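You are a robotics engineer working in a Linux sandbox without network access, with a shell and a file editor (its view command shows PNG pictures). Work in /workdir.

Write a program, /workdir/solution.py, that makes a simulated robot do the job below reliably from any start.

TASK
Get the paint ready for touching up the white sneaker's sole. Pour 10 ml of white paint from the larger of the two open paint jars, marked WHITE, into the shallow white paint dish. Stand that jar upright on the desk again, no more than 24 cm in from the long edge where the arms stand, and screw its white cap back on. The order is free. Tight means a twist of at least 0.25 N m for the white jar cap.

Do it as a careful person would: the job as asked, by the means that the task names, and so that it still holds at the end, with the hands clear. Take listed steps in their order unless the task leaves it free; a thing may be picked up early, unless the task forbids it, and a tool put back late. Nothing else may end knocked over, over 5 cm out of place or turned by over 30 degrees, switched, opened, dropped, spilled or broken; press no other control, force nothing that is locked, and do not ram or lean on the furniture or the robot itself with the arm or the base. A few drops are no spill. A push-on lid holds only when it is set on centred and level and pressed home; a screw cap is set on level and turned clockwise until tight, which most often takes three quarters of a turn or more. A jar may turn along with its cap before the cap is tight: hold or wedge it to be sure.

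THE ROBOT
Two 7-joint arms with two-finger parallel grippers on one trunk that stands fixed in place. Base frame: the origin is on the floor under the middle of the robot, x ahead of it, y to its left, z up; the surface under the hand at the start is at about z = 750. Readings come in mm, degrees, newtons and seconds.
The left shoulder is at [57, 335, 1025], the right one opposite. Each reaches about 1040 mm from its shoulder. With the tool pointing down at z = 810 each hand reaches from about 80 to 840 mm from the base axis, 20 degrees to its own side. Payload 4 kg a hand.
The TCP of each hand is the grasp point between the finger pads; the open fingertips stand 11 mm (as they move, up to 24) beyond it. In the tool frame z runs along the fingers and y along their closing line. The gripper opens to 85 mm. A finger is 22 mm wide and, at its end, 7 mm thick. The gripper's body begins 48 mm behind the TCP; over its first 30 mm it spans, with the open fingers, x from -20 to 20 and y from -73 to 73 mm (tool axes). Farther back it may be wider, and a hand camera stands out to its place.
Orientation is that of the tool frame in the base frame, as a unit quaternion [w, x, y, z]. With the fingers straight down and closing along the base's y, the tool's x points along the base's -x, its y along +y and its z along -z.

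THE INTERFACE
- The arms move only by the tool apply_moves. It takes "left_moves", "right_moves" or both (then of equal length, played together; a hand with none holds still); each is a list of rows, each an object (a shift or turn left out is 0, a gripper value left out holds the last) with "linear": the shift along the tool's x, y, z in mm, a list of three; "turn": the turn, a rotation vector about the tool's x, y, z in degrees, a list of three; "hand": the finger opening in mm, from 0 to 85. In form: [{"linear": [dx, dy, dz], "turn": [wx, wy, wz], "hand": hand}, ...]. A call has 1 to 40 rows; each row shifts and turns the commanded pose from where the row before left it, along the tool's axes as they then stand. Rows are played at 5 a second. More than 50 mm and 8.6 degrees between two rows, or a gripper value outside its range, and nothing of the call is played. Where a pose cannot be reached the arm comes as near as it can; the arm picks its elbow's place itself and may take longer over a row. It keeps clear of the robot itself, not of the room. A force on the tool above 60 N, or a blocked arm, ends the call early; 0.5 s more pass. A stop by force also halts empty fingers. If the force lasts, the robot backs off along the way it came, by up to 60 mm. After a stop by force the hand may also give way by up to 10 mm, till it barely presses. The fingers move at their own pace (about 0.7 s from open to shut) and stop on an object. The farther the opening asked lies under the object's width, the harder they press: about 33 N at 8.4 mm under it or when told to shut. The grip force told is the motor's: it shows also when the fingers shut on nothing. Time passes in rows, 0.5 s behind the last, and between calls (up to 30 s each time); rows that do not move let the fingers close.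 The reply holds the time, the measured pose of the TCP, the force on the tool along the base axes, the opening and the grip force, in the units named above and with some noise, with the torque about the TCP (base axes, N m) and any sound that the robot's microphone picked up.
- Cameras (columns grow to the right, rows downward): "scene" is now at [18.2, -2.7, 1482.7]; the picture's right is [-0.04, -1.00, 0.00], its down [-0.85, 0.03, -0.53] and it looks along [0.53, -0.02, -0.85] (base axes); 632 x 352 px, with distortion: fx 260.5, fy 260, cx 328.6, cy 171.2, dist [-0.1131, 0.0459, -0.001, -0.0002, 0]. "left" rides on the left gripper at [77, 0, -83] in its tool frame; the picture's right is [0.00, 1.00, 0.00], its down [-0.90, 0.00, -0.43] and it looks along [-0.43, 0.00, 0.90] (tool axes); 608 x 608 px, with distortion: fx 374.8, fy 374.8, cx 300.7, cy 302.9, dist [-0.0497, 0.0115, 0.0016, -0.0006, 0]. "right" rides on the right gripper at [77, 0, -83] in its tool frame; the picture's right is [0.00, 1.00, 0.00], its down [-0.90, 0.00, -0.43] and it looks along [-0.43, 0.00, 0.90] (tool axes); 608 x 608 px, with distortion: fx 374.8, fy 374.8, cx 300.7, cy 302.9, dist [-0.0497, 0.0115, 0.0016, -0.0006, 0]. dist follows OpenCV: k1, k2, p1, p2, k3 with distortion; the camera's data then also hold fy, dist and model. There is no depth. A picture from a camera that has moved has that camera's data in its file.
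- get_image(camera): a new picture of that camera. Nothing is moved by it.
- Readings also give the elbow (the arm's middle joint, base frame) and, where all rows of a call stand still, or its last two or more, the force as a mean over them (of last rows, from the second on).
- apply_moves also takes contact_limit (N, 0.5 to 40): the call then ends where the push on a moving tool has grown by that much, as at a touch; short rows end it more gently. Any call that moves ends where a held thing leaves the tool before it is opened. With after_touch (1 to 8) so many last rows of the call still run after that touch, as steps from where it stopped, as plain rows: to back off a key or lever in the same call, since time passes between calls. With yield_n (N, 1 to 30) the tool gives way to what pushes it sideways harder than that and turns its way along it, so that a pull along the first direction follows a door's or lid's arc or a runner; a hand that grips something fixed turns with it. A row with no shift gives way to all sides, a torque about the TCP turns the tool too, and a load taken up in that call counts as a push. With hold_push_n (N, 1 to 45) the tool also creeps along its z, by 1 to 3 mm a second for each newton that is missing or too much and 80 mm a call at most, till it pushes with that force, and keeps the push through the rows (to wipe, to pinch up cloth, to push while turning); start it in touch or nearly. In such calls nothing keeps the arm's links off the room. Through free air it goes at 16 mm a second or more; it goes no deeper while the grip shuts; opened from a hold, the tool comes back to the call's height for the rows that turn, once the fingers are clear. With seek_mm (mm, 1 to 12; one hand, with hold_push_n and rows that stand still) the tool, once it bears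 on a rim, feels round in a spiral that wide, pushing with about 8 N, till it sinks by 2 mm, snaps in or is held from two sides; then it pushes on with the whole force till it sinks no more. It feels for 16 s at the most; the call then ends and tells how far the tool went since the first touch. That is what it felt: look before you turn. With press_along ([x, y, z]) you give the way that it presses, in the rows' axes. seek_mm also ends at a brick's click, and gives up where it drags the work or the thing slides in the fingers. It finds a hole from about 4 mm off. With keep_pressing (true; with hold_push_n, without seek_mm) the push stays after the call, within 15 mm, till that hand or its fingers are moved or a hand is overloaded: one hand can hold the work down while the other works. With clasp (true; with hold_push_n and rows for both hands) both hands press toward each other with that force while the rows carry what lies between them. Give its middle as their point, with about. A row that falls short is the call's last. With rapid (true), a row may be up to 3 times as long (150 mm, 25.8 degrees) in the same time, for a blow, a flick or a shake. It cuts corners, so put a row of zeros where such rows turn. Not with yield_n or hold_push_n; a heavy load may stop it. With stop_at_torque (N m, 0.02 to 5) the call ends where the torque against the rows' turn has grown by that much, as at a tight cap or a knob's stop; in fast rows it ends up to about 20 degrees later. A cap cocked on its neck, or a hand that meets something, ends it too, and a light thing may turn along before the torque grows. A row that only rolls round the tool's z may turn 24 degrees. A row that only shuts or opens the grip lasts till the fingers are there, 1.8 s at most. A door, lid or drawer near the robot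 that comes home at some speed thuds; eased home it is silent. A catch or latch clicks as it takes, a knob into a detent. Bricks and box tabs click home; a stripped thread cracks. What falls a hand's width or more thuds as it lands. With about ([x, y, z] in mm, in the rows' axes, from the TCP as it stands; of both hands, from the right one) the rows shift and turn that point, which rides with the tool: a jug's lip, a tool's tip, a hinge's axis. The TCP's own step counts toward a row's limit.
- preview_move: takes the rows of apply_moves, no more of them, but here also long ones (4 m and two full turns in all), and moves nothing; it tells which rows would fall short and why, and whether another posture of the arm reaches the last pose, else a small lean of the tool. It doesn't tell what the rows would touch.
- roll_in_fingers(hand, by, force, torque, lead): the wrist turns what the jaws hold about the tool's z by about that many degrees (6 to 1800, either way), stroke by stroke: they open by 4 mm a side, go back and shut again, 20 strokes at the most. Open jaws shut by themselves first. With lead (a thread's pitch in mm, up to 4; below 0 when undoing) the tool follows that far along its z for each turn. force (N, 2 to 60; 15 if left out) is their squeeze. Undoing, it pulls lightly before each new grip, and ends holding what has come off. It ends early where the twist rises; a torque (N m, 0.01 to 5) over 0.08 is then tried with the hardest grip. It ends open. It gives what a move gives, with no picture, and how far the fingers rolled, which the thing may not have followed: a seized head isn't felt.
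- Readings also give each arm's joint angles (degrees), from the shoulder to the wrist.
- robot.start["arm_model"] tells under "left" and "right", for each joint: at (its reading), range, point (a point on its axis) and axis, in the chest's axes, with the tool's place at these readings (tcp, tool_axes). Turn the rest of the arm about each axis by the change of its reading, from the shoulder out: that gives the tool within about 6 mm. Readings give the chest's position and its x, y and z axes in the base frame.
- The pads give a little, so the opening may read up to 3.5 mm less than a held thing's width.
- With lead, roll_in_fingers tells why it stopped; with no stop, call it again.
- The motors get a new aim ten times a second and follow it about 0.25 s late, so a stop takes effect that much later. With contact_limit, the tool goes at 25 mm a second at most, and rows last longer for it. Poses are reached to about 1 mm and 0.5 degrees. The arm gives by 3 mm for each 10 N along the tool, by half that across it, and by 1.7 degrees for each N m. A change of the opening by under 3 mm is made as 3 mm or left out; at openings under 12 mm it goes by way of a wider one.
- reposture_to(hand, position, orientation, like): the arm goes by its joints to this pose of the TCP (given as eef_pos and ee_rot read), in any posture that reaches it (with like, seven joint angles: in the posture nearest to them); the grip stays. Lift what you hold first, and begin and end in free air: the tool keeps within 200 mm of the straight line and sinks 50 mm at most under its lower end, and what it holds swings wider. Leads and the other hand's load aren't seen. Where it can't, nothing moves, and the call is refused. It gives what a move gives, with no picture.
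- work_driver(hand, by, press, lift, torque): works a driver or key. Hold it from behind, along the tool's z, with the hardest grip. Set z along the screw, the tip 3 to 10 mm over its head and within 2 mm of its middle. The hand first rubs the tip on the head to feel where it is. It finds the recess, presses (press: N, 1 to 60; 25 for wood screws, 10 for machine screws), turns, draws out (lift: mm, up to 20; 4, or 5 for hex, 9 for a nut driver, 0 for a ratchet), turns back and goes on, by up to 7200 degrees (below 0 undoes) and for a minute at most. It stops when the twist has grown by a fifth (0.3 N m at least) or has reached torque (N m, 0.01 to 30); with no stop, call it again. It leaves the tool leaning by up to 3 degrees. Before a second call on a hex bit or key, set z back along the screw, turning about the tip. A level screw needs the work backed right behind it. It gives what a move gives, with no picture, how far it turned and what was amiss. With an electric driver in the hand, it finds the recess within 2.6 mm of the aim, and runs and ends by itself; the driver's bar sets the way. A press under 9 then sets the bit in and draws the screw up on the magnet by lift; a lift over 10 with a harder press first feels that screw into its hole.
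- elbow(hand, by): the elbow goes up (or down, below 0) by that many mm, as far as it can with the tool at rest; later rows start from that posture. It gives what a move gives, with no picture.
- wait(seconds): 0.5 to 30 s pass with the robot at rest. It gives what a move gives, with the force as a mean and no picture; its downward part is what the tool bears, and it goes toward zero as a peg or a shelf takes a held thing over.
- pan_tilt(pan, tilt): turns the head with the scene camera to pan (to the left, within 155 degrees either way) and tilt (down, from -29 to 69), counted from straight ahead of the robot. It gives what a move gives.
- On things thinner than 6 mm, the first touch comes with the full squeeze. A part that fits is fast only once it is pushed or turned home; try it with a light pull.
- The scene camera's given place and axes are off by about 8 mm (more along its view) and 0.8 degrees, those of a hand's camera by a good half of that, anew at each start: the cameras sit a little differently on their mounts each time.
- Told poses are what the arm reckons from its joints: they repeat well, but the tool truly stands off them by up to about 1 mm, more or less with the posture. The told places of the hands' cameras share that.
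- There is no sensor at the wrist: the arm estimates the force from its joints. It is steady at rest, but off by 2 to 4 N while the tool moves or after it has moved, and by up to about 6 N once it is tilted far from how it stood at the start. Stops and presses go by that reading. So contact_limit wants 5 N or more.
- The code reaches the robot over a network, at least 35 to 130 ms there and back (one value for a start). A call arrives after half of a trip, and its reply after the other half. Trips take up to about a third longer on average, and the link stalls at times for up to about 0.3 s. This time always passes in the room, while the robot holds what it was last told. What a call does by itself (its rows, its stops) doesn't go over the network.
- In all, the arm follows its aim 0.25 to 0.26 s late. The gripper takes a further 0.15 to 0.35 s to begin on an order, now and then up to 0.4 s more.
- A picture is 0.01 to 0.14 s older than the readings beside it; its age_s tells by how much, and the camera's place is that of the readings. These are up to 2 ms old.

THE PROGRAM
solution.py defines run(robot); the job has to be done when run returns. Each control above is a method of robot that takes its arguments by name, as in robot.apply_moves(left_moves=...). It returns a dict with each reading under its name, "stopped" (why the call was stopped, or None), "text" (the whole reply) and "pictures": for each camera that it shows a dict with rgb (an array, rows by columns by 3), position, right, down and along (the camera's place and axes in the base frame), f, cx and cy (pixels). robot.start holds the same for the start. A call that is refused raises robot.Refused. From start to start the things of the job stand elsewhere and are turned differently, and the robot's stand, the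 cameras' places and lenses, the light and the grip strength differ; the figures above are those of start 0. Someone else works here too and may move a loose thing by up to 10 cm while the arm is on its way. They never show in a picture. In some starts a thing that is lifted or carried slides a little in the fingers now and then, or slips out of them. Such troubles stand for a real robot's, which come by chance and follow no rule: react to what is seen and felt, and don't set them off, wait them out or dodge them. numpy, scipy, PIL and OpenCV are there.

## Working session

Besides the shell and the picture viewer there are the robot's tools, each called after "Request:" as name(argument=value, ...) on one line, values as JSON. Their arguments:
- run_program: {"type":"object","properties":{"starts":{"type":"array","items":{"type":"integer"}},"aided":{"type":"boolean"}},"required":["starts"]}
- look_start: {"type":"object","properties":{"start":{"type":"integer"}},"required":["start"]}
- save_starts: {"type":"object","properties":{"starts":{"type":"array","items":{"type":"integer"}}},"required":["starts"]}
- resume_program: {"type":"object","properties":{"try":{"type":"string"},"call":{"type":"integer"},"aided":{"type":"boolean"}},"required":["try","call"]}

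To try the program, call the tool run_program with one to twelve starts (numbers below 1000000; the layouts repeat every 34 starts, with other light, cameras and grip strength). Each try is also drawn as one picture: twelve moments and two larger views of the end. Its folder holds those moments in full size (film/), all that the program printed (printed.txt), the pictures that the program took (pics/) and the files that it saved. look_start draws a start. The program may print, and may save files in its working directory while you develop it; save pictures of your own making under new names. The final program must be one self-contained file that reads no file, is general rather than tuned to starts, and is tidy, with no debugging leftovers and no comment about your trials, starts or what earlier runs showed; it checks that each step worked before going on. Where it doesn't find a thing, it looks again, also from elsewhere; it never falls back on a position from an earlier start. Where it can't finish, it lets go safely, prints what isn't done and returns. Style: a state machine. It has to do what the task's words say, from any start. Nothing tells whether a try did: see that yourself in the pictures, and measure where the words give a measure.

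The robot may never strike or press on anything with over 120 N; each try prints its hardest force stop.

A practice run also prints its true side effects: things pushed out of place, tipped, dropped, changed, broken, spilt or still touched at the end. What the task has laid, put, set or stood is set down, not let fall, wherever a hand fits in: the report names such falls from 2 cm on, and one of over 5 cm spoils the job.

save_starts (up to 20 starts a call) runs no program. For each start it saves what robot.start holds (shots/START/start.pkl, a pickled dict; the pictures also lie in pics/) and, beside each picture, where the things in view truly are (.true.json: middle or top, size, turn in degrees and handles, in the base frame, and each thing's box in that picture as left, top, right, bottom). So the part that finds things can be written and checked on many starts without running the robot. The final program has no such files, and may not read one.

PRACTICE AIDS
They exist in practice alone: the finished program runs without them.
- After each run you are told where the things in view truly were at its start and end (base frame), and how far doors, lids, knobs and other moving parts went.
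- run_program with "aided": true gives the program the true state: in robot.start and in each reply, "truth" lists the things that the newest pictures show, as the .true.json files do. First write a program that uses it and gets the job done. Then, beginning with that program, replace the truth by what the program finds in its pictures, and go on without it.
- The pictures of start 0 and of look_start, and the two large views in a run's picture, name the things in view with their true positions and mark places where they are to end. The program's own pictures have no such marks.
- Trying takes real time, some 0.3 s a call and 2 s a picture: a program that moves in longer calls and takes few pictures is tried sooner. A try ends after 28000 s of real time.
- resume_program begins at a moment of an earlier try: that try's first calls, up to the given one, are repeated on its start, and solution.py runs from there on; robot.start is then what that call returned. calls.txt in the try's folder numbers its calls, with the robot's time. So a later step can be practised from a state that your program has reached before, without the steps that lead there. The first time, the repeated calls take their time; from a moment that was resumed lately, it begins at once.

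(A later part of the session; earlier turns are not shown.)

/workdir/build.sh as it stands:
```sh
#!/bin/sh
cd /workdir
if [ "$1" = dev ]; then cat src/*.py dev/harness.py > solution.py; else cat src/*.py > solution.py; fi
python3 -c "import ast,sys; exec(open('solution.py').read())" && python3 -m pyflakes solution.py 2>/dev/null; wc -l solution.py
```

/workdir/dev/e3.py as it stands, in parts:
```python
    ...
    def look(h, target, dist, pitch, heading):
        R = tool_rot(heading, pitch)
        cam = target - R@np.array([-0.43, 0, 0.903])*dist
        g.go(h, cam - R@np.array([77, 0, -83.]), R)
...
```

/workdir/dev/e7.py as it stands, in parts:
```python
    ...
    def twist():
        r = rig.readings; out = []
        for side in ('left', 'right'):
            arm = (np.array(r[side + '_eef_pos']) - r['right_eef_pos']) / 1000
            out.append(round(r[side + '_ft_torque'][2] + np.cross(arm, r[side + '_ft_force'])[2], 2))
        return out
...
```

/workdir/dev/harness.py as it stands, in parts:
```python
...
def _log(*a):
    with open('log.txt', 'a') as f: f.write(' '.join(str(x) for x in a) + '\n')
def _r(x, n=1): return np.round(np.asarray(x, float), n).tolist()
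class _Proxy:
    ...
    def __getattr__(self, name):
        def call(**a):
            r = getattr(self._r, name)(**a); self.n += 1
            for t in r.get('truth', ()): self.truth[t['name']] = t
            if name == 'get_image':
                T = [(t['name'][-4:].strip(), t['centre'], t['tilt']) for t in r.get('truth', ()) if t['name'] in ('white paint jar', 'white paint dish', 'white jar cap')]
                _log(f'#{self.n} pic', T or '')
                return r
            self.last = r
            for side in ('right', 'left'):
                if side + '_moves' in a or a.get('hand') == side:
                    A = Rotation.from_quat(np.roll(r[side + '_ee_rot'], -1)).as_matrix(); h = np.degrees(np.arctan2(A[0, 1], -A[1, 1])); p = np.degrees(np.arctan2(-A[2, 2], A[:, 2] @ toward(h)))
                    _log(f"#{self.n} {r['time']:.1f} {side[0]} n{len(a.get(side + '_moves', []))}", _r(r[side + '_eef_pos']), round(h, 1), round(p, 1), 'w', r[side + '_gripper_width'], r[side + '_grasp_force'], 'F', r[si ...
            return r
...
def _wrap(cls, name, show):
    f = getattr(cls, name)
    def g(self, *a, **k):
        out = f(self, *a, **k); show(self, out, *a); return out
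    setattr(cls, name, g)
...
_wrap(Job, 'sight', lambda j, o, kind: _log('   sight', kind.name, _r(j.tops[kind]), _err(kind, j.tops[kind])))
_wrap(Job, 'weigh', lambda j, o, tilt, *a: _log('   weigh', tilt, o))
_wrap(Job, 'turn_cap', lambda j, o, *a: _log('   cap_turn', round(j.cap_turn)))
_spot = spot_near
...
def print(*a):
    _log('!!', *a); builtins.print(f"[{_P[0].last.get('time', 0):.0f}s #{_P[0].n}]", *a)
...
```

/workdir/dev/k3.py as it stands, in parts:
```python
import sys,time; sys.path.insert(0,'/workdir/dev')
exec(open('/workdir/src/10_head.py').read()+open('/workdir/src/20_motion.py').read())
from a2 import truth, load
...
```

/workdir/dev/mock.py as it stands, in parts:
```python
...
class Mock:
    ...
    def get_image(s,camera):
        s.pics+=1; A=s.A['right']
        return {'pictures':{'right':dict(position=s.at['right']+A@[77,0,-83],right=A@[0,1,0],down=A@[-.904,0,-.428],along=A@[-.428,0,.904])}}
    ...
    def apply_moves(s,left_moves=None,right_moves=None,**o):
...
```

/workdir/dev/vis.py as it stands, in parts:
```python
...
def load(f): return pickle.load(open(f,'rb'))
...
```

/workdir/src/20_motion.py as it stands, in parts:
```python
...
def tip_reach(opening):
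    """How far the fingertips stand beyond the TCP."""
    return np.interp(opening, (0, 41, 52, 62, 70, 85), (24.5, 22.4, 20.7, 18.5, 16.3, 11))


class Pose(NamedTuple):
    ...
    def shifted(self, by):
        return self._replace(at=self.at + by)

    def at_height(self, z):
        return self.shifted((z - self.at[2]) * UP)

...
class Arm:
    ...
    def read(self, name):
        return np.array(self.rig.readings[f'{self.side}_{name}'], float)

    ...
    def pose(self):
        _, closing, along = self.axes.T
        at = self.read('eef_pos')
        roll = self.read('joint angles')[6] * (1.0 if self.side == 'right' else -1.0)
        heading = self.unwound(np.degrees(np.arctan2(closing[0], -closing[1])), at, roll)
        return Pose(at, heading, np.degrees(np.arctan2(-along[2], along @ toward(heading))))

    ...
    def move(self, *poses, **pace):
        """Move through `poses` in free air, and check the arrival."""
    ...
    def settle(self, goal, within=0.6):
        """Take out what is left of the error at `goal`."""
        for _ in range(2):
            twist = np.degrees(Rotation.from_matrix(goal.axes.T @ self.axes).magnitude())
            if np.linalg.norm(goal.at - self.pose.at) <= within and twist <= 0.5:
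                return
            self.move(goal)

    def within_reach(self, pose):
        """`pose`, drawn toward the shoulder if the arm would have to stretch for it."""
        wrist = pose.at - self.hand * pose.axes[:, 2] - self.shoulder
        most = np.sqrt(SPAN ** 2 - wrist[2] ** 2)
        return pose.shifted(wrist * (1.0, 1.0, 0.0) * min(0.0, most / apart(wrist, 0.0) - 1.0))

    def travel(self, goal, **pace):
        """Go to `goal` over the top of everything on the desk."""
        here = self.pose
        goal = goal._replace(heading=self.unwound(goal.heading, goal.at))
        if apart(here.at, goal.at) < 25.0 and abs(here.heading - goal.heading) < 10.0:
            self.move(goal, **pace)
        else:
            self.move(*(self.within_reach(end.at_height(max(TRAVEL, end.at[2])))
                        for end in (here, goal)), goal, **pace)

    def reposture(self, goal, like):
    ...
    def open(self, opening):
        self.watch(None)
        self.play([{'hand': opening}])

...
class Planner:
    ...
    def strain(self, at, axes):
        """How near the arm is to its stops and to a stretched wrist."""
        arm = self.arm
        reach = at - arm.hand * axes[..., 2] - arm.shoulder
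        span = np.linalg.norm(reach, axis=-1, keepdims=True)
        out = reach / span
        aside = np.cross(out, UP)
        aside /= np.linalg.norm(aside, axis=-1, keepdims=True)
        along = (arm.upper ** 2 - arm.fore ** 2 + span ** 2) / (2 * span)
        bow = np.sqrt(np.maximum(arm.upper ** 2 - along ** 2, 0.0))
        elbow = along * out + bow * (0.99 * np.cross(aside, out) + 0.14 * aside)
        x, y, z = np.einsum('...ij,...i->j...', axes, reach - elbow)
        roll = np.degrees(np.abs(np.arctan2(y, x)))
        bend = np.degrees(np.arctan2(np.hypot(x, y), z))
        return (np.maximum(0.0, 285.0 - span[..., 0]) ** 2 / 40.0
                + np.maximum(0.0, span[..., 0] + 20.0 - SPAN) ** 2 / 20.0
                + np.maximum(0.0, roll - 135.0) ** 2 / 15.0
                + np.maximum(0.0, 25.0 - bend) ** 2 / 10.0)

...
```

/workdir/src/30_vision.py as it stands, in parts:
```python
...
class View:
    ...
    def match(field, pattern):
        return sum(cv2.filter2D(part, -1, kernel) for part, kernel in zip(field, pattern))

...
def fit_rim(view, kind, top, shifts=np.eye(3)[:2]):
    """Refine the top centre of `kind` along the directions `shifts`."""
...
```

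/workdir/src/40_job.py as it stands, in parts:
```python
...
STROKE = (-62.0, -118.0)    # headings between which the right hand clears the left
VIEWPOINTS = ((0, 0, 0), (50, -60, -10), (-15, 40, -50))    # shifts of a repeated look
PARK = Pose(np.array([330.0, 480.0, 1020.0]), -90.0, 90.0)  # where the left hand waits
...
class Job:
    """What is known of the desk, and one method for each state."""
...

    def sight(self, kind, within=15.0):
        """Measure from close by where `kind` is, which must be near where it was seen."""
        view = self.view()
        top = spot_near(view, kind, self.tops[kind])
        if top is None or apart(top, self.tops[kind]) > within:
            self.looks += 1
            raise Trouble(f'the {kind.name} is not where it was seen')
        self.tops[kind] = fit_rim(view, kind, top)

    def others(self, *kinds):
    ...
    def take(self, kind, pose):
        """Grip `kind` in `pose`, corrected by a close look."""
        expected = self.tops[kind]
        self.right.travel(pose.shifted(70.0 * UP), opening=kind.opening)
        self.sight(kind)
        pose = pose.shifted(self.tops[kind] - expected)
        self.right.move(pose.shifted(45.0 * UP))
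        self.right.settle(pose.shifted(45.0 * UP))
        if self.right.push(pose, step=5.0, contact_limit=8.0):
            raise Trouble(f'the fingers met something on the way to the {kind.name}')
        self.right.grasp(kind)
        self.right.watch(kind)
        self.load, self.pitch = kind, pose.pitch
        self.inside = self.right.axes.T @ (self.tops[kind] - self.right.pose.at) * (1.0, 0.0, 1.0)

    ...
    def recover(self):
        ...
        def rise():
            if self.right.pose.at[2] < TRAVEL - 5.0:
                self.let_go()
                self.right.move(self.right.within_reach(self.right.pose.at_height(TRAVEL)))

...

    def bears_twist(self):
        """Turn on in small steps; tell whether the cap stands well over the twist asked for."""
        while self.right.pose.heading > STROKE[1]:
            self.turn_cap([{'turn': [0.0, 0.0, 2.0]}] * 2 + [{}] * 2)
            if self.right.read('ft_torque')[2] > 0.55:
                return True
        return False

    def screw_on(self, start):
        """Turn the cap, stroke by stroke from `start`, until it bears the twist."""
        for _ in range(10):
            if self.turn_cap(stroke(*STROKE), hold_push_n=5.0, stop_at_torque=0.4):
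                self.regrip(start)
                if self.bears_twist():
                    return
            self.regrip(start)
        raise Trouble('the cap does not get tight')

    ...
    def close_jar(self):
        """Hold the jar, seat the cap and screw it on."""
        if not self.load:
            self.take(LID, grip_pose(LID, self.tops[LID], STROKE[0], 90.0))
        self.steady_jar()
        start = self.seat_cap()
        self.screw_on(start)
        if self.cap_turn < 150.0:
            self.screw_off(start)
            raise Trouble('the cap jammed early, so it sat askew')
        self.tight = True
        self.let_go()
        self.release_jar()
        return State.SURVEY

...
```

```bash
cd /workdir; python3 - <<'E'
import pickle,re,glob,numpy as np
d=pickle.load(open('shots/0/start.pkl','rb')); print(np.array(d['arm_model']['right']['range']).tolist())
rows=[]
for f in glob.glob('runs/01[34]_*/log.txt'):
    for l in open(f):
        m=re.match(r'#(\d+) \S+ r n\d+ (\[.*?\]) (\S+) (\S+) .* J (\[.*\])',l)
        if m: rows.append((eval(m[5]),f[5:16],m[1],eval(m[2]),m[3],m[4]))
J=np.array([r[0] for r in rows]); print(J.min(0),J.max(0))
for j,sg in ((5,1),(3,-1),(3,1),(6,1),(6,-1),(1,1)):
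    print('J',j+1,sg); seen=set()
    for r in sorted(rows,key=lambda r:-sg*r[0][j]):
        k=(r[1],r[4][:3])
        if k in seen: continue
        seen.add(k); print('  ',r)
        if len(seen)>=3: break
E
```

```text
[[-175.0, 175.0], [-126.0, 126.0], [-175.0, 175.0], [2.0, 145.0], [-175.0, 175.0], [-117.0, 117.0], [-175.0, 175.0]]
[ -95  -57 -119   10  -43   10 -177] [125  93 125 138  91 115 132]
J 6 1
   ([-35, 65, 9, 10, -7, 115, 7], '014_start7/', '230', [572.2, -703.4, 978.1], '-29.6', '99.7')
   ([-43, 65, -85, 29, 73, 110, -77], '013_start33', '49', [615.1, -659.7, 1010.0], '-90.0', '90.1')
   ([-50, 64, -79, 30, 67, 108, -71], '014_start8/', '50', [575.2, -717.6, 1009.5], '-90.2', '90.0')
J 4 -1
   ([-35, 65, 9, 10, -7, 115, 7], '014_start7/', '230', [572.2, -703.4, 978.1], '-29.6', '99.7')
   ([-42, 73, -48, 25, 52, 88, -76], '013_start12', '130', [635.5, -763.7, 844.8], '-99.9', '83.1')
   ([-42, 72, -45, 28, 51, 86, -78], '013_start12', '122', [635.8, -764.0, 845.3], '-100.4', '81.1')
J 4 1
   ([-20, 53, -66, 138, 66, 52, -67], '014_start9/', '42', [261.0, -249.2, 771.9], '30.3', '100.1')
   ([13, 32, -13, 138, 21, 22, -15], '014_start9/', '160', [263.3, -249.5, 773.4], '29.9', '100.0')
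   ([67, 28, 10, 137, 21, 13, -94], '014_start4/', '179', [254.7, -100.8, 788.3], '-15.2', '79.9')
J 7 1
   ([17, 24, -27, 128, 6, 38, 132], '013_start24', '278', [248.3, -135.9, 841.5], '-179.8', '80.0')
   ([16, 24, -28, 127, 7, 39, 132], '013_start24', '287', [255.0, -135.8, 842.8], '179.9', '80.2')
   ([-12, 30, -50, 127, 23, 41, 111], '013_start33', '184', [288.9, -181.8, 843.4], '164.8', '80.2')
J 7 -1
   ([77, 51, 16, 72, -15, 58, -177], '014_start8/', '197', [271.1, 222.0, 814.0], '-117.6', '90.4')
   ([73, 46, 12, 84, -11, 52, -177], '014_start9/', '194', [275.0, 170.9, 813.6], '-118.3', '90.1')
   ([77, 51, 16, 73, -15, 58, -177], '014_start7/', '295', [271.7, 220.5, 813.6], '-118.0', '90.1')
J 2 1
   ([-59, 93, -102, 129, 77, 94, 49], '013_start7/', '87', [341.5, -362.9, 771.2], '120.0', '79.9')
   ([-92, 92, -100, 93, 82, 97, 74], '013_start7/', '92', [352.2, -699.9, 771.8], '74.9', '80.3')
   ([-84, 91, -102, 93, 81, 98, 65], '013_start33', '44', [407.8, -650.2, 791.4], '75.2', '80.2')
```

```bash
cd /workdir; cat > dev/ed.py <<'E'
def sub(p,*pairs):
    p='/workdir/'+p; s=open(p).read()
    for a,b in pairs:
        assert s.count(a)==1,(p,a,s.count(a))
        s=s.replace(a,b)
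    open(p,'w').write(s)
E
cd dev; python3 - <<'E'
from ed import sub
sub('src/20_motion.py',
("""            self.move(*(self.within_reach(end.at_height(max(TRAVEL, end.at[2])))
                        for end in (here, goal)), goal, **pace)
""","""            self.move(self.above(here), self.above(goal), goal, **pace)
"""),
("""    def travel(self""","""    def above(self, pose):
        \"\"\"The pose over `pose` from which an empty hand can cross the desk.\"\"\"
        high = pose.at_height(max(TRAVEL, pose.at[2]))
        return self.within_reach(high._replace(pitch=min(pose.pitch, 90.0)))

    def travel(self"""),
("""                + np.maximum(0.0, 25.0 - bend) ** 2 / 10.0)""","""                + np.maximum(25.0 - bend, np.maximum(0.0, bend - 100.0)) ** 2 / 10.0)"""))
sub('src/40_job.py',
("""        \"\"\"Grip `kind` in `pose`, corrected by a close look.\"\"\"
""","""        \"\"\"Grip `kind` in `pose`, corrected by a close look and checked by a closer one.\"\"\"
"""),
("""        self.right.move(pose.shifted(45.0 * UP))
        self.right.settle(pose.shifted(45.0 * UP))
""","""        hover = pose.at_height(self.tops[kind][2] + tip_reach(kind.opening) + 11.0)
        self.right.move(hover)
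        self.right.settle(hover)
        self.check(kind, 4.0)
"""),
("""    def sight(self, kind, within=15.0):
        \"\"\"Measure from close by where `kind` is, which must be near where it was seen.\"\"\"
        view = self.view()
""","""    def check(self, kind, within):
        \"\"\"Make sure from close by that `kind` is still `within` of where it was seen.\"\"\"
        view = self.view()
"""),
("""        self.tops[kind] = fit_rim(view, kind, top)
""","""        return view, top

    def sight(self, kind, within=15.0):
        \"\"\"Measure from close by where `kind` is.\"\"\"
        view, top = self.check(kind, within)
        self.tops[kind] = fit_rim(view, kind, top)
"""),
("self.right.move(self.right.within_reach(self.right.pose.at_height(TRAVEL)))","self.right.move(self.right.above(self.right.pose))"),
("""        while self.right.pose.heading > STROKE[1]:
""","""        for _ in range(int(STROKE[0] - STROKE[1]) // 4):
"""))
sub('dev/harness.py',("_wrap(Job, 'weigh'","_wrap(Job, 'check', lambda j, o, kind, w: _log('   check', kind.name, _r(o[1] - j.tops[kind])))\n_wrap(Job, 'weigh'"))
E
cd ..; ./build.sh dev; cd dev; python3 mock.py 0.01 | grep -v "g *$" | head; python3 mock.py 0.01 | grep "{" | cut -c1-220; cd ..; grep -h "spot" runs/014_*/log.txt | sort | awk '{k=$2; if(!(k in n)||n[k]<6){printf "%s %s; ",$2,$NF}; n[k]++}'; echo; for f in runs/014_*/log.txt; do grep "weigh" $f | awk '{printf "%s:%s ",$2,$3}' | sed 's/\.0:/:/g' | cut -d' ' -f6-; echo -n; grep cap_turn $f | awk '{printf "%s ",$2}'; grep mount $f; done
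```

```text
1225 solution.py
0 sim 306s pics 97 cpu 0.7 poured 11.9 jar [110.  70.] dish off 0 0 cap 278 span [338. 705.] j7 [-171.   87.]  1 Done: 12 g o
1 sim 361s pics 110 cpu 0.6 poured 11.9 jar [ 70. 220.] dish off 0 0 cap 278 span [315. 704.] j7 [-186.  134.]  2 Done: 12 g o
2 sim 355s pics 107 cpu 0.7 poured 11.9 jar [ 70. 220.] dish off 0 0 cap 278 span [306. 704.] j7 [-186.  113.]  2 Done: 12 g o
3 sim 337s pics 107 cpu 0.6 poured 11.9 jar [ 70. 170.] dish off 0 0 cap 278 span [300. 706.] j7 [-184.   54.]  2 Done: 12 g o
4 sim 320s pics 97 cpu 0.6 poured 11.9 jar [ 70. 170.] dish off 0 0 cap 278 span [320. 706.] j7 [-184.  133.]  1 Done: 12 g o
5 sim 402s pics 128 cpu 0.8 poured 11.9 jar [ 70. 220.] dish off 0 0 cap 278 span [288. 704.] j7 [-186.   89.]  4 Done: 12 g o
6 sim 359s pics 108 cpu 0.7 poured 11.9 jar [ 70. 170.] dish off 0 0 cap 278 span [283. 704.] j7 [-184.  130.]  2 Done: 12 g o
7 sim 370s pics 118 cpu 0.7 poured 11.9 jar [ 70. 220.] dish off 0 0 cap 278 span [309. 707.] j7 [-186.   84.]  3 Done: 12 g o
8 sim 286s pics 87 cpu 0.5 poured 11.9 jar [ 70. 220.] dish off 0 0 cap 278 span [300. 706.] j7 [-186.  124.]  0 Done: 12 g o
9 sim 347s pics 108 cpu 0.7 poured 11.9 jar [ 70. 170.] dish off 0 0 cap 278 span [277. 707.] j7 [-184.   86.]  2 Done: 12 g o
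12 sim 471s pics 148 cpu 1.1 poured 11.9 jar [110.  70.] dish off 0 5 cap 278 span [314. 711.] j7 [-171.  126.] {'fall cap 48'} 5 Done: 12 g o
cap 0.56; cap 0.6; cap 0.62; cap 0.62; cap 0.64; cap 0.7; dish 0.45; dish 0.46; dish 0.46; dish 0.47; dish 0.47; dish 0.5; jar 0.52; jar 0.54; jar 0.55; jar 0.57; jar 0.58; jar 0.59; 
22:18 32:18 36:18 40:18 44:18 48:20 48:22 48:23 48:23 50:24 50:25 50:25 52:25 54:27 54:28 54:28 55:29 55:29 56:29 57:30 22:31 
56 112 168 224 259 262    mount [1.19, 1.15, 3.89, -0.6, 0.01, 0.29] 0.53
#390 536.4 r n8 [274.7, 169.7, 813.8] -97.9 90.3 w 42.8 19.6 F [-0.3, -0.4, -0.8] Tz -0.13 J [84, 48, 31, 85, -28, 55, -143] stopped in row 6 (right hand): the torque grew by the amount asked; the commanded pose is now the measured one
22:18 32:18 36:18 40:18 44:18 48:21 48:22 48:23 48:24 48:24 50:24 52:25 52:26 52:26 54:27 54:28 54:28 55:29 55:30 22:30 
56 112 168 224 262 266    mount [2.75, 2.3, 13.67, -0.35, -0.11, 0.14] 0.52
#238 340.5 r n8 [273.4, 172.7, 811.1] -100.1 90.2 w 44.1 40.2 F [-1.0, 0.4, 0.7] Tz -0.12 J [85, 49, 33, 84, -30, 56, -144] stopped in row 6 (right hand): the torque grew by the amount asked; the commanded pose is now the measured one
22:18 32:18 36:18 40:18 44:18 48:18 52:18 56:21 56:22 56:24 56:24 58:25 58:25 60:26 60:26 62:27 62:28 62:29 62:29 63:29 64:29 65:30 22:31 
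56 111 167 223 270 273    mount [-3.92, -0.99, 2.72, -0.04, -0.25, -0.26] 0.75
#215 315.1 r n8 [274.9, 219.4, 813.3] -109.5 90.0 w 42.9 37.5 F [1.1, -2.5, 1.4] Tz -0.26 J [83, 53, 29, 73, -26, 61, -161] stopped in row 8 (right hand): the torque grew by the amount asked; the commanded pose is now the measured one
22:18 32:18 36:18 40:18 44:18 48:18 52:18 56:19 56:21 56:22 56:22 60:23 60:24 60:25 60:25 62:26 62:26 64:27 64:27 65:28 65:29 65:29 66:29 67:30 22:29 67:29 68:30 22:30 
56 112 168 224 274 277    mount [3.49, -1.26, 3.09, 0.13, -0.19, -0.07] 0.5
#312 428.1 r n8 [271.3, 220.9, 813.3] -112.0 90.1 w 42.9 24.8 F [-0.1, 0.0, -0.2] Tz -0.04 J [83, 52, 29, 73, -26, 61, -163] stopped in row 8 (right hand): the torque grew by the amount asked; the commanded pose is now the measured one
22:18 32:18 36:18 40:18 44:18 48:20 48:22 48:23 48:23 50:24 50:24 52:25 52:26 52:26 54:27 54:28 54:29 54:29 55:29 56:30 22:30 
56 112 168 224 255 258 262 266 270 274 277    mount [0.76, 2.46, -7.29, 0.32, -0.04, 0.08] 0.62
#219 312.2 r n8 [270.8, 223.1, 813.6] -92.8 90.0 w 42.9 29.3 F [0.1, 0.8, 0.9] Tz -0.34 J [81, 52, 24, 72, -22, 60, -147] stopped in row 5 (right hand): the torque grew by the amount asked; the commanded pose is now the measured one
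22:18 32:18 36:18 40:18 44:18 48:18 52:20 52:22 52:23 52:24 52:24 54:25 54:26 54:26 56:27 56:27 57:28 57:28 58:29 58:30 22:30 
56 112 168 225 265 268 272 276 280 284 287 292 295    mount [-2.7, 0.09, 2.43, 0.33, 0.29, -0.08] 0.57
#217 296.9 r n8 [274.9, 171.2, 812.4] -102.0 90.5 w 44.1 22.7 F [1.0, 0.2, 1.3] Tz -0.33 J [81, 47, 26, 85, -24, 54, -150] stopped in row 7 (right hand): the torque grew by the amount asked; the commanded pose is now the measured one
```

```bash
cd /workdir; for s in 9 8 3; do echo == $s; sed -n '/the torque grew/,/== survey/p' runs/014_start$s/log.txt | grep "^#" | sed 's/J \[.*//' | head -15 | cut -c1-120; grep " l n" runs/014_start$s/log.txt | sed -n '3,6p' | sed 's/J \[.*//'; done
```

```text
== 9
#217 296.9 r n8 [274.9, 171.2, 812.4] -102.0 90.5 w 44.1 22.7 F [1.0, 0.2, 1.3] Tz -0.33 
#218 298.0 r n1 [274.8, 171.1, 812.3] -101.4 90.5 w 52.8 0.1 F [1.0, -0.8, 0.6] Tz -0.05 
#219 300.4 r n9 [275.3, 171.1, 812.9] -62.1 90.2 w 52.8 0.0 F [0.9, -1.2, 1.0] Tz 0.0 
#220 302.0 r n1 [275.0, 170.9, 813.1] -62.1 90.2 w 42.3 21.6 F [0.9, -1.3, 0.9] Tz -0.05 
#221 303.3 r n4 [274.6, 171.1, 813.1] -65.2 90.1 w 42.3 20.9 F [1.3, -0.6, 1.7] Tz 0.37 
#222 304.7 r n4 [275.2, 171.5, 813.0] -69.3 90.3 w 42.3 20.8 F [0.0, 2.1, 1.8] Tz 0.27 
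#223 306.1 r n4 [274.9, 171.3, 813.1] -73.5 90.3 w 42.3 21.0 F [0.5, 1.2, 0.6] Tz 0.18 
#224 307.5 r n4 [274.9, 171.5, 813.1] -77.3 90.2 w 42.3 21.1 F [-0.6, 2.2, -0.1] Tz 0.22 
#225 308.8 r n4 [274.9, 171.6, 813.2] -81.2 90.2 w 42.3 21.3 F [-1.7, 3.1, 0.7] Tz 0.41 
#226 310.2 r n4 [274.3, 171.7, 813.0] -84.9 90.2 w 42.3 20.7 F [-1.7, 2.5, 0.7] Tz 0.52 
#227 311.5 r n4 [274.6, 171.7, 813.0] -89.2 90.3 w 42.3 20.7 F [-1.6, 3.2, 0.0] Tz 0.51 
#228 312.9 r n4 [274.4, 171.9, 813.0] -92.8 90.4 w 42.3 20.7 F [-0.5, 1.9, 0.5] Tz 0.66 
#229 314.0 r n1 [275.0, 171.0, 813.2] -94.1 90.2 w 64.7 0.2 F [-0.1, -0.4, 1.1] Tz 0.02 
#230 315.2 r n3 [274.8, 171.1, 882.9] -94.1 90.1 w 64.7 0.1 F [1.2, -1.2, 0.4] Tz -0.12 
#231 316.3 l n1 [275.2, 183.2, 772.5] -90.5 22.2 w 70.8 0.1 F [0.1, 4.0, 2.7] Tz 0.1 
#190 251.6 l n15 [274.9, 182.7, 772.3] -90.2 22.0 w 70.5 0.1 F [0.5, 2.1, 3.8] Tz -0.05 
#191 253.4 l n1 [275.3, 183.0, 772.2] -89.9 22.3 w 41.5 22.1 F [-1.8, 1.7, 4.2] Tz 0.26 
#231 316.3 l n1 [275.2, 183.2, 772.5] -90.5 22.2 w 70.8 0.1 F [0.1, 4.0, 2.7] Tz 0.1 
#232 317.9 l n5 [274.7, 252.7, 797.0] -89.9 22.4 w 70.8 0.1 F [0.6, 1.7, 1.8] Tz 0.06 
== 8
#219 312.2 r n8 [270.8, 223.1, 813.6] -92.8 90.0 w 42.9 29.3 F [0.1, 0.8, 0.9] Tz -0.34 
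#220 313.3 r n1 [270.7, 223.0, 813.4] -92.3 89.9 w 51.5 0.0 F [0.8, 1.7, 0.4] Tz -0.06 
#221 315.2 r n7 [270.2, 222.9, 813.5] -61.8 90.1 w 51.5 0.0 F [1.1, 0.9, 1.0] Tz 0.05 
#222 316.9 r n1 [270.0, 223.0, 813.9] -61.8 90.0 w 42.9 29.6 F [-0.7, 0.7, 3.7] Tz 0.01 
#223 318.2 r n4 [269.9, 223.1, 813.9] -65.4 90.0 w 42.9 29.8 F [-1.1, -1.4, 3.2] Tz 0.38 
#224 319.6 r n4 [269.9, 223.1, 813.8] -69.3 89.9 w 42.9 29.0 F [-1.5, -1.6, 3.8] Tz 0.33 
#225 320.9 r n4 [270.2, 223.1, 813.8] -73.2 90.1 w 42.9 29.3 F [-0.1, 0.3, 3.2] Tz 0.35 
#226 322.3 r n4 [270.1, 223.0, 813.8] -77.2 89.9 w 42.9 29.6 F [-0.4, 0.3, 4.6] Tz 0.42 
#227 323.6 r n4 [270.4, 222.8, 813.8] -80.9 89.8 w 42.9 29.7 F [-0.7, -0.3, 3.4] Tz 0.51 
#228 324.9 r n4 [270.4, 222.4, 813.7] -84.4 89.8 w 42.9 29.4 F [-0.3, 0.4, 3.9] Tz 0.71 
#229 326.1 r n1 [270.8, 222.5, 813.2] -86.0 90.0 w 64.5 0.1 F [-0.2, 0.1, -0.5] Tz -0.1 
#230 327.2 r n3 [270.3, 222.3, 883.2] -86.0 90.1 w 64.5 0.1 F [0.7, 0.5, 0.5] Tz -0.04 
#231 328.6 l n1 [271.6, 233.7, 772.6] -90.8 21.8 w 70.5 0.0 F [1.6, 2.7, -3.0] Tz -0.24 
#232 330.1 l n5 [271.5, 302.8, 797.5] -90.1 21.9 w 70.5 0.2 F [1.5, 1.9, -3.3] Tz -0.31 
#233 333.2 l n9 [330.2, 480.0, 1018.5] -89.8 89.8 w 70.5 0.0 F [0.9, 0.5, -1.0] Tz 0.14 
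#191 261.9 l n15 [272.7, 233.2, 772.6] -90.3 22.0 w 70.5 0.1 F [2.6, 3.9, -3.4] Tz -0.29 
#192 262.7 l n1 [272.2, 232.9, 771.5] -89.7 22.6 w 70.5 0.0 F [2.4, 3.5, -3.5] Tz -0.27 
#193 263.4 l n1 [272.0, 233.0, 772.5] -90.3 22.0 w 70.5 0.0 F [2.1, 3.8, -4.0] Tz -0.38 
#194 265.2 l n1 [272.0, 232.9, 772.7] -90.4 21.9 w 40.3 29.7 F [2.3, 3.6, -3.8] Tz -0.4 
== 3
#390 536.4 r n8 [274.7, 169.7, 813.8] -97.9 90.3 w 42.8 19.6 F [-0.3, -0.4, -0.8] Tz -0.13 
#391 537.6 r n1 [274.7, 169.7, 813.7] -97.5 90.4 w 52.1 0.1 F [-0.4, -0.6, -1.7] Tz 0.15 
#392 539.8 r n8 [273.8, 169.1, 812.7] -62.3 89.8 w 52.1 0.1 F [0.0, -0.3, 0.0] Tz 0.27 
#393 541.5 r n1 [274.2, 169.0, 813.1] -62.3 89.8 w 42.8 19.4 F [-0.8, -0.8, 2.4] Tz 0.24 
#394 542.9 r n4 [273.8, 169.0, 813.1] -65.3 89.8 w 42.8 19.7 F [0.4, -1.3, 2.9] Tz 0.6 
#395 544.3 r n1 [273.7, 169.0, 812.2] -66.2 89.8 w 64.0 0.0 F [0.1, -0.1, -0.3] Tz 0.16 
#396 545.6 r n3 [274.1, 168.6, 882.6] -66.2 89.7 w 64.0 0.0 F [0.6, -0.2, -1.2] Tz 0.09 
#397 546.8 l n1 [274.4, 180.5, 772.3] -90.9 22.0 w 70.5 0.1 F [-0.8, 0.0, 1.5] Tz 0.07 
#398 548.4 l n5 [274.4, 250.8, 796.8] -89.8 22.1 w 70.5 0.0 F [1.8, 0.4, 1.3] Tz -0.28 
#399 550.8 l n9 [331.1, 478.9, 1020.0] -90.0 89.7 w 70.5 0.0 F [0.2, -0.8, 3.7] Tz -0.15 
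#360 485.9 l n15 [273.4, 180.9, 772.3] -90.0 21.9 w 70.5 0.0 F [1.2, 1.1, 3.5] Tz -0.22 
#361 486.6 l n1 [274.2, 181.2, 771.2] -90.0 21.9 w 70.5 0.1 F [-2.4, -1.5, 2.5] Tz 0.29 
#362 487.4 l n1 [274.4, 180.2, 772.4] -89.9 22.1 w 70.5 0.0 F [-1.5, 1.0, 0.9] Tz 0.25 
#363 489.3 l n1 [274.4, 180.3, 772.4] -89.9 22.1 w 40.5 19.5 F [-1.4, 1.0, 1.1] Tz 0.22 
```

```bash
cd /workdir; cat > solution.py <<'E'
def run(robot):
    def show(r):
        t = {t['name']: t for t in robot.get_image(camera='right')['truth']}
        print('R', r['right_ft_torque'][2], 'L', r['left_ft_torque'], r['left_ft_force'], 'w', r['left_gripper_width'], 'cap', t['white jar cap']['yaw'], 'jar', t.get('white paint jar', {}).get('yaw'))
    show(robot.wait(seconds=0.6))
    for i in range(11):
        show(robot.apply_moves(right_moves=[{'turn': [0, 0, 2.0]}] * 2 + [{}] * 2))
    show(robot.apply_moves(right_moves=[{'hand': 52}]))
    show(robot.wait(seconds=0.6))
E
```

```text
(no output)
```

Request:
resume_program(try="014_start9", call=220, aided=true)

```text
start 9: the program ran to its end; ended at 321 s after 28 calls; force stops 0; side effects: jar white is still touched; picture: runs/018_start9/film.png
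truly, at the start (base frame, mm): white paint jar middle [231.0, -27.0, 771.0], turned -177.0 degrees; white paint dish middle [261.0, -249.0, 764.0], turned -87.0 degrees; bare desk edge top [330.0, -125.0, 750.0], turned 180.0 degrees; red paint brush middle [484.0, -482.0, 838.0], turned 179.0 degrees; yellow paint brush middle [484.0, -469.0, 837.0], turned -178.0 degrees; yellow jar cap middle [484.0, 96.0, 789.0], turned -90.0 degrees; red jar cap middle [547.0, 116.0, 789.0], turned -90.0 degrees; black jar cap middle [486.0, 172.0, 789.0], turned -90.0 degrees; yellow paint jar middle [484.0, 96.0, 771.0], turned -90.0 degrees; brush pot middle [505.0, -475.0, 800.0], turned 180.0 degrees; red paint jar middle [547.0, 116.0, 771.0], turned -90.0 degrees; black paint jar middle [486.0, 172.0, 771.0], turned -90.0 degrees; green jar cap middle [610.0, 128.0, 789.0], turned -90.0 degrees; wax dauber middle [492.0, -392.0, 785.0], turned 180.0 degrees; white jar cap middle [330.0, 80.0, 756.0], turned 180.0 degrees; rinsing cup middle [496.0, -313.0, 793.0], turned 180.0 degrees
truly, at the end (base frame, mm): white paint jar middle [275.0, 173.0, 771.0], turned 116.0 degrees; bare desk edge top [330.0, -125.0, 750.0], turned 180.0 degrees; white jar cap middle [275.0, 173.0, 789.0], turned -130.0 degrees; black paint jar middle [486.0, 172.0, 771.0], turned -90.0 degrees; black jar cap middle [486.0, 172.0, 789.0], turned -90.0 degrees; yellow jar cap middle [484.0, 96.0, 789.0], turned -90.0 degrees; yellow paint jar middle [484.0, 96.0, 771.0], turned -90.0 degrees; red jar cap middle [547.0, 116.0, 789.0], turned -90.0 degrees; red paint jar middle [547.0, 116.0, 771.0], turned -90.0 degrees; left desk drawer middle [309.0, 435.0, 633.0], slid to 0.0 (shut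 0.0, open 220.0); sponge middle [520.0, 380.0, 766.0]; green jar cap middle [610.0, 128.0, 789.0], turned -90.0 degrees; green paint jar middle [610.0, 128.0, 771.0], turned -90.0 degrees; middle desk drawer middle [309.0, -125.0, 633.0], slid to 0.0 (shut 0.0, open 220.0); folded cleaning cloth middle [555.0, -40.0, 753.0], its own corners [[617.0, 30.0, 751.0], [610.0, 30.0, 753.0], [611.0, 26.0, 754.0], [615.0, 23.0, 756.0]], 27% lying open; mixing cup middle [685.0, 138.0, 773.0], turned 180.0 degrees
truly, parts that move: left desk drawer slides from 0 (shut) to 220 (open) mm: 0 at the start, 0 to 0 on the way, 0 at the end; middle desk drawer slides from 0 (shut) to 220 (open) mm: 0 at the start, 0 to 0 on the way, 0 at the end; right desk drawer slides from 0 (shut) to 220 (open) mm: 0 at the start, 0 to 0 on the way, 0 at the end; spare caps drawer slides from 0 (shut) to 120 (open) mm: 0 at the start, 0 to 0 on the way, 0 at the end; eyelets drawer slides from 0 (shut) to 120 (open) mm: 0 at the start, 0 to 0 on the way, 0 at the end; chalk drawer slides from 0 (shut) to 120 (open) mm: 0 at the start, 0 to 0 on the way, 0 at the end; erasers drawer slides from 0 (shut) to 120 (open) mm: 0 at the start, 0 to 0 on the way, 0 at the end; heel pads drawer slides from 0 (shut) to 120 (open) mm: 0 at the start, 0 to 0 on the way, 0 at the end
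R -0.05 L [0.69, -0.16, 0.38] [-2.6, 3.2, 4.9] w 41.5 cap -87.0 jar 152.0
R 0.35 L [0.73, -0.17, -0.07] [-2.1, 2.9, 5.0] w 41.5 cap -91.0 jar 150.0
R 0.23 L [0.68, -0.12, 0.06] [-1.4, 0.8, 5.4] w 41.5 cap -95.0 jar 146.0
R 0.24 L [0.56, -0.19, 0.02] [-0.9, 2.5, 5.1] w 41.2 cap -98.0 jar 142.0
R 0.35 L [0.53, -0.18, -0.03] [-0.9, 1.8, 5.3] w 40.9 cap -103.0 jar 138.0
R 0.33 L [0.58, -0.16, -0.17] [0.0, 0.4, 5.6] w 40.3 cap -106.0 jar 135.0
R 0.46 L [0.64, -0.09, -0.22] [-0.6, 0.4, 5.5] w 40.3 cap -111.0 jar 132.0
R 0.47 L [0.62, -0.09, -0.21] [0.0, -0.1, 5.5] w 40.9 cap -114.0 jar 131.0
R 0.6 L [0.57, -0.06, -0.44] [0.6, 0.0, 5.0] w 40.9 cap -118.0 jar 129.0
R 0.41 L [0.61, -0.17, -0.31] [0.7, -0.7, 5.4] w 41.2 cap -122.0 jar 124.0
R 0.3 L [0.65, -0.18, -0.21] [0.5, 0.3, 5.9] w 41.5 cap -127.0 jar 120.0
R 0.28 L [0.63, -0.23, -0.15] [0.9, -0.7, 5.7] w 41.5 cap -131.0 jar 116.0
R -0.08 L [0.5, -0.19, 0.21] [-1.5, 2.3, 4.8] w 41.5 cap -130.0 jar 116.0
R -0.08 L [0.51, -0.19, 0.21] [-1.5, 2.2, 4.8] w 41.5 cap -130.0 jar 116.0
```

```bash
cd /workdir/dev; python3 - <<'E'
from ed import sub
sub('src/40_job.py',
("""    def bears_twist(self):
        \"\"\"Turn on in small steps; tell whether the cap stands well over the twist asked for.\"\"\"
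""","""    def twist(self):
        \"\"\"The torque between cap and jar, as the mean of what the two arms feel.\"\"\"
        return (self.right.read('ft_torque')[2] - self.left.read('ft_torque')[2]) / 2

    def bears_twist(self):
        \"\"\"Turn on in small steps; tell whether the cap stands well over the twist asked for.\"\"\"
        slack = self.twist()
"""),
("if self.right.read('ft_torque')[2] > 0.55:","if self.twist() - slack > TIGHT:"),
("stop_at_torque=0.4","stop_at_torque=TIGHT"),
("if self.cap_turn < 150.0:","if self.cap_turn < LEAST_TURN:"),
("""VIEWPOINTS =""","""TIGHT = 0.42            # N m: the twist asked for, and the uncertainty of the readings
LEAST_TURN = 150.0      # a cap that stops after a smaller turn sits askew
VIEWPOINTS ="""))
sub('dev/harness.py',("_log('   cap_turn', round(j.cap_turn))","_log('   cap_turn', round(j.cap_turn), 'twist', round(j.twist(), 2))"),
("t['centre'], t['tilt']) for","t['centre'], t['tilt']) for"))
E
cd ..; ./build.sh dev; cat >> solution.py <<'E'
LEAST_TURN = 999.0
_off = Job.screw_off
def _so(self, start):
    global LEAST_TURN
    LEAST_TURN = 150.0
    _off(self, start)
Job.screw_off = _so
E
```

```text
1232 solution.py
```

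Request:
run_program(starts=[4,10], aided=true)

```text
start 4: the program ran to its end; ended at 571 s after 444 calls; force stops 0; side effects: none; picture: runs/019_start4/film.png
truly, at the start (base frame, mm): white paint jar middle [404.0, -134.0, 771.0], turned 157.0 degrees; white paint dish middle [299.0, -184.0, 764.0], turned 117.0 degrees; bare desk edge top [330.0, -125.0, 750.0], turned -180.0 degrees; red paint brush middle [485.0, -482.0, 838.0], turned 179.0 degrees; yellow paint brush middle [484.0, -469.0, 837.0], turned -178.0 degrees; yellow jar cap middle [484.0, 96.0, 789.0], turned -90.0 degrees; white jar cap middle [330.0, 80.0, 756.0], turned -180.0 degrees; yellow paint jar middle [484.0, 96.0, 771.0], turned -90.0 degrees; black jar cap middle [486.0, 172.0, 789.0], turned -90.0 degrees; brush pot middle [505.0, -475.0, 800.0], turned 180.0 degrees; red jar cap middle [547.0, 116.0, 789.0], turned -90.0 degrees; wax dauber middle [492.0, -392.0, 785.0], turned -180.0 degrees; black paint jar middle [486.0, 172.0, 771.0], turned -90.0 degrees; red paint jar middle [547.0, 116.0, 771.0], turned -90.0 degrees; rinsing cup middle [496.0, -313.0, 793.0], turned 180.0 degrees; folded cleaning cloth middle [555.0, -40.0, 753.0], its own corners [[617.0, 30.0, 751.0], [610.0, 31.0, 753.0], [611.0, 27.0, 754.0], [615.0, 23.0, 756.0]], 27% lying open
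truly, at the end (base frame, mm): white paint jar middle [274.0, 171.0, 771.0], turned -47.0 degrees; white paint dish middle [368.0, -209.0, 764.0], turned 121.0 degrees; bare desk edge top [330.0, -125.0, 750.0], turned -180.0 degrees; yellow jar cap middle [484.0, 96.0, 789.0], turned -90.0 degrees; small spray bottle middle [530.0, 520.0, 862.0], turned -150.0 degrees; white jar cap middle [274.0, 171.0, 791.0], turned -124.0 degrees; yellow paint jar middle [484.0, 96.0, 771.0], turned -90.0 degrees; black jar cap middle [486.0, 172.0, 789.0], turned -90.0 degrees; red jar cap middle [547.0, 116.0, 789.0], turned -90.0 degrees; folded cleaning cloth middle [555.0, -40.0, 753.0], its own corners [[617.0, 30.0, 751.0], [610.0, 31.0, 753.0], [611.0, 27.0, 754.0], [615.0, 23.0, 756.0]], 27% lying open; black paint jar middle [486.0, 172.0, 771.0], turned -90.0 degrees; red paint jar middle [547.0, 116.0, 771.0], turned -90.0 degrees; water bottle middle [530.0, 670.0, 856.0], turned -180.0 degrees; sponge middle [520.0, 380.0, 766.0]; middle desk drawer middle [309.0, -125.0, 633.0], slid to 0.0 (shut 0.0, open 220.0); green jar cap middle [610.0, 128.0, 789.0], turned -90.0 degrees
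truly, parts that move: left desk drawer slides from 0 (shut) to 220 (open) mm: 0 at the start, 0 to 0 on the way, 0 at the end; small spray bottle trigger turns from 0 (shut) to 20 (open) degrees: -0 at the start, -0 to -0 on the way, -0 at the end; middle desk drawer slides from 0 (shut) to 220 (open) mm: 0 at the start, 0 to 0 on the way, 0 at the end; kitchen scale tare button slides from 0 (shut) to 2 (open) mm: -0 at the start, -0 to -0 on the way, -0 at the end; eyelets drawer slides from 0 (shut) to 120 (open) mm: 0 at the start, 0 to 0 on the way, 0 at the end; chalk drawer slides from 0 (shut) to 120 (open) mm: 0 at the start, 0 to 0 on the way, 0 at the end
[59s #38] DISH_TO_SCALE: the dish is not where it was seen
[391s #273] CLOSE_JAR: the cap jammed early, so it sat askew
[422s #301] CLOSE_JAR: the cap on the jar is not where it was seen
[448s #324] CLOSE_JAR: the cap on the jar is not where it was seen
[472s #347] CLOSE_JAR: the cap on the jar is not where it was seen
[500s #372] CLOSE_JAR: the cap on the jar is not where it was seen
[525s #395] CLOSE_JAR: the cap on the jar is not where it was seen
[549s #415] CLOSE_JAR: the right hand did not arrive (out of reach)
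[550s #416] SURVEY: the right hand did not arrive (out of reach)
[551s #417] SURVEY: the right hand did not arrive (out of reach)
[552s #418] SURVEY: the right hand did not arrive (out of reach)
[552s #419] SURVEY: the right hand did not arrive (out of reach)
[553s #420] SURVEY: the right hand did not arrive (out of reach)
[554s #421] SURVEY: the right hand did not arrive (out of reach)
[555s #422] SURVEY: the right hand did not arrive (out of reach)
[555s #423] SURVEY: the right hand did not arrive (out of reach)
[556s #424] SURVEY: the right hand did not arrive (out of reach)
[557s #425] SURVEY: the right hand did not arrive (out of reach)
[558s #426] SURVEY: the right hand did not arrive (out of reach)
[558s #427] SURVEY: the right hand did not arrive (out of reach)
[559s #428] SURVEY: the right hand did not arrive (out of reach)
[560s #429] SURVEY: the right hand did not arrive (out of reach)
[561s #430] SURVEY: the right hand did not arrive (out of reach)
[561s #431] SURVEY: the right hand did not arrive (out of reach)
[562s #432] SURVEY: the right hand did not arrive (out of reach)
[563s #433] SURVEY: the right hand did not arrive (out of reach)
[564s #434] SURVEY: the right hand did not arrive (out of reach)
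[564s #435] SURVEY: the right hand did not arrive (out of reach)
[565s #436] SURVEY: the right hand did not arrive (out of reach)
[566s #437] SURVEY: the right hand did not arrive (out of reach)
[567s #438] SURVEY: the right hand did not arrive (out of reach)
[567s #439] SURVEY: the right hand did not arrive (out of reach)
[568s #440] SURVEY: the right hand did not arrive (out of reach)
[569s #441] SURVEY: the right hand did not arrive (out of reach)
[570s #442] SURVEY: the right hand did not arrive (out of reach)
[570s #443] SURVEY: the right hand did not arrive (out of reach)
[571s #444] SURVEY: the right hand did not arrive (out of reach)
[571s #444] Not done: screwing the cap on tight; seeing the shut jar stand near the edge

start 10: the program ran to its end; ended at 542 s after 447 calls; force stops 0; side effects: none; picture: runs/019_start10/film.png
truly, at the start (base frame, mm): white paint jar middle [406.0, -115.0, 771.0], turned 177.0 degrees; white paint dish middle [257.0, -69.0, 764.0], turned 117.0 degrees; bare desk edge top [330.0, -75.0, 750.0], turned 180.0 degrees; red jar cap middle [547.0, 166.0, 789.0], turned -90.0 degrees; yellow jar cap middle [484.0, 146.0, 789.0], turned -90.0 degrees; black jar cap middle [486.0, 222.0, 789.0], turned -90.0 degrees; green jar cap middle [610.0, 178.0, 789.0], turned -90.0 degrees; red paint jar middle [547.0, 166.0, 771.0], turned -90.0 degrees; yellow paint jar middle [484.0, 146.0, 771.0], turned -90.0 degrees; black paint jar middle [486.0, 222.0, 771.0], turned -90.0 degrees; green paint jar middle [610.0, 178.0, 771.0], turned -90.0 degrees; red paint brush middle [484.0, -432.0, 838.0], turned 179.0 degrees; yellow paint brush middle [484.0, -419.0, 837.0], turned -178.0 degrees; mixing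 cup middle [685.0, 188.0, 773.0], turned 180.0 degrees; folded cleaning cloth middle [555.0, 10.0, 753.0], its own corners [[617.0, 80.0, 751.0], [610.0, 80.0, 753.0], [611.0, 76.0, 754.0], [615.0, 73.0, 756.0]], 27% lying open; white jar cap middle [330.0, 130.0, 756.0], turned 180.0 degrees
truly, at the end (base frame, mm): white paint jar middle [276.0, 218.0, 771.0], turned -17.0 degrees; white paint dish middle [318.0, -101.0, 764.0], turned 117.0 degrees; bare desk edge top [330.0, -75.0, 750.0], turned 180.0 degrees; kitchen scale middle [590.0, -750.0, 759.0], turned -90.0 degrees; kitchen scale tare button middle [504.0, -805.0, 769.0], slid to -0.0 (shut 0.0, open 2.0); brown sneaker middle [629.0, -535.0, 801.0], turned -176.0 degrees; small spray bottle middle [530.0, 570.0, 862.0], turned -150.0 degrees; red paint brush middle [484.0, -432.0, 838.0], turned 179.0 degrees; yellow paint brush middle [484.0, -419.0, 837.0], turned -178.0 degrees; brush pot middle [505.0, -425.0, 800.0], turned 180.0 degrees; sponge middle [520.0, 430.0, 766.0]; eyelets drawer middle [875.0, -719.0, 832.0], slid to 0.0 (shut 0.0, open 120.0); wax tin lid middle [824.0, -550.0, 754.0], turned -90.0 degrees; spares chest middle [880.0, -785.0, 845.0], turned 180.0 degrees; open wax tin middle [590.0, -395.0, 760.0], turned 180.0 degrees; chalk drawer middle [875.0, -719.0, 770.0], slid to 0.0 (shut 0.0, open 120.0)
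truly, parts that move: left desk drawer slides from 0 (shut) to 220 (open) mm: 0 at the start, 0 to 0 on the way, 0 at the end; middle desk drawer slides from 0 (shut) to 220 (open) mm: 0 at the start, 0 to 0 on the way, 0 at the end; kitchen scale tare button slides from 0 (shut) to 2 (open) mm: -0 at the start, -0 to -0 on the way, -0 at the end; eyelets drawer slides from 0 (shut) to 120 (open) mm: 0 at the start, 0 to 0 on the way, 0 at the end; chalk drawer slides from 0 (shut) to 120 (open) mm: 0 at the start, 0 to 0 on the way, 0 at the end
[64s #38] DISH_TO_SCALE: the dish is not where it was seen
[295s #214] FETCH_CAP: the cap is not where it was seen
[323s #239] FETCH_CAP: the cap is not where it was seen
[349s #262] FETCH_CAP: the cap is not where it was seen
[375s #285] FETCH_CAP: the cap is not where it was seen
[399s #308] FETCH_CAP: the cap is not where it was seen
[424s #332] FETCH_CAP: the cap is not where it was seen
[449s #356] FETCH_CAP: the cap is not where it was seen
[475s #381] FETCH_CAP: the cap is not where it was seen
[499s #404] FETCH_CAP: the cap is not where it was seen
[524s #428] FETCH_CAP: the cap is not where it was seen
[541s #447] Not done: screwing the cap on tight; seeing the shut jar stand near the edge
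```

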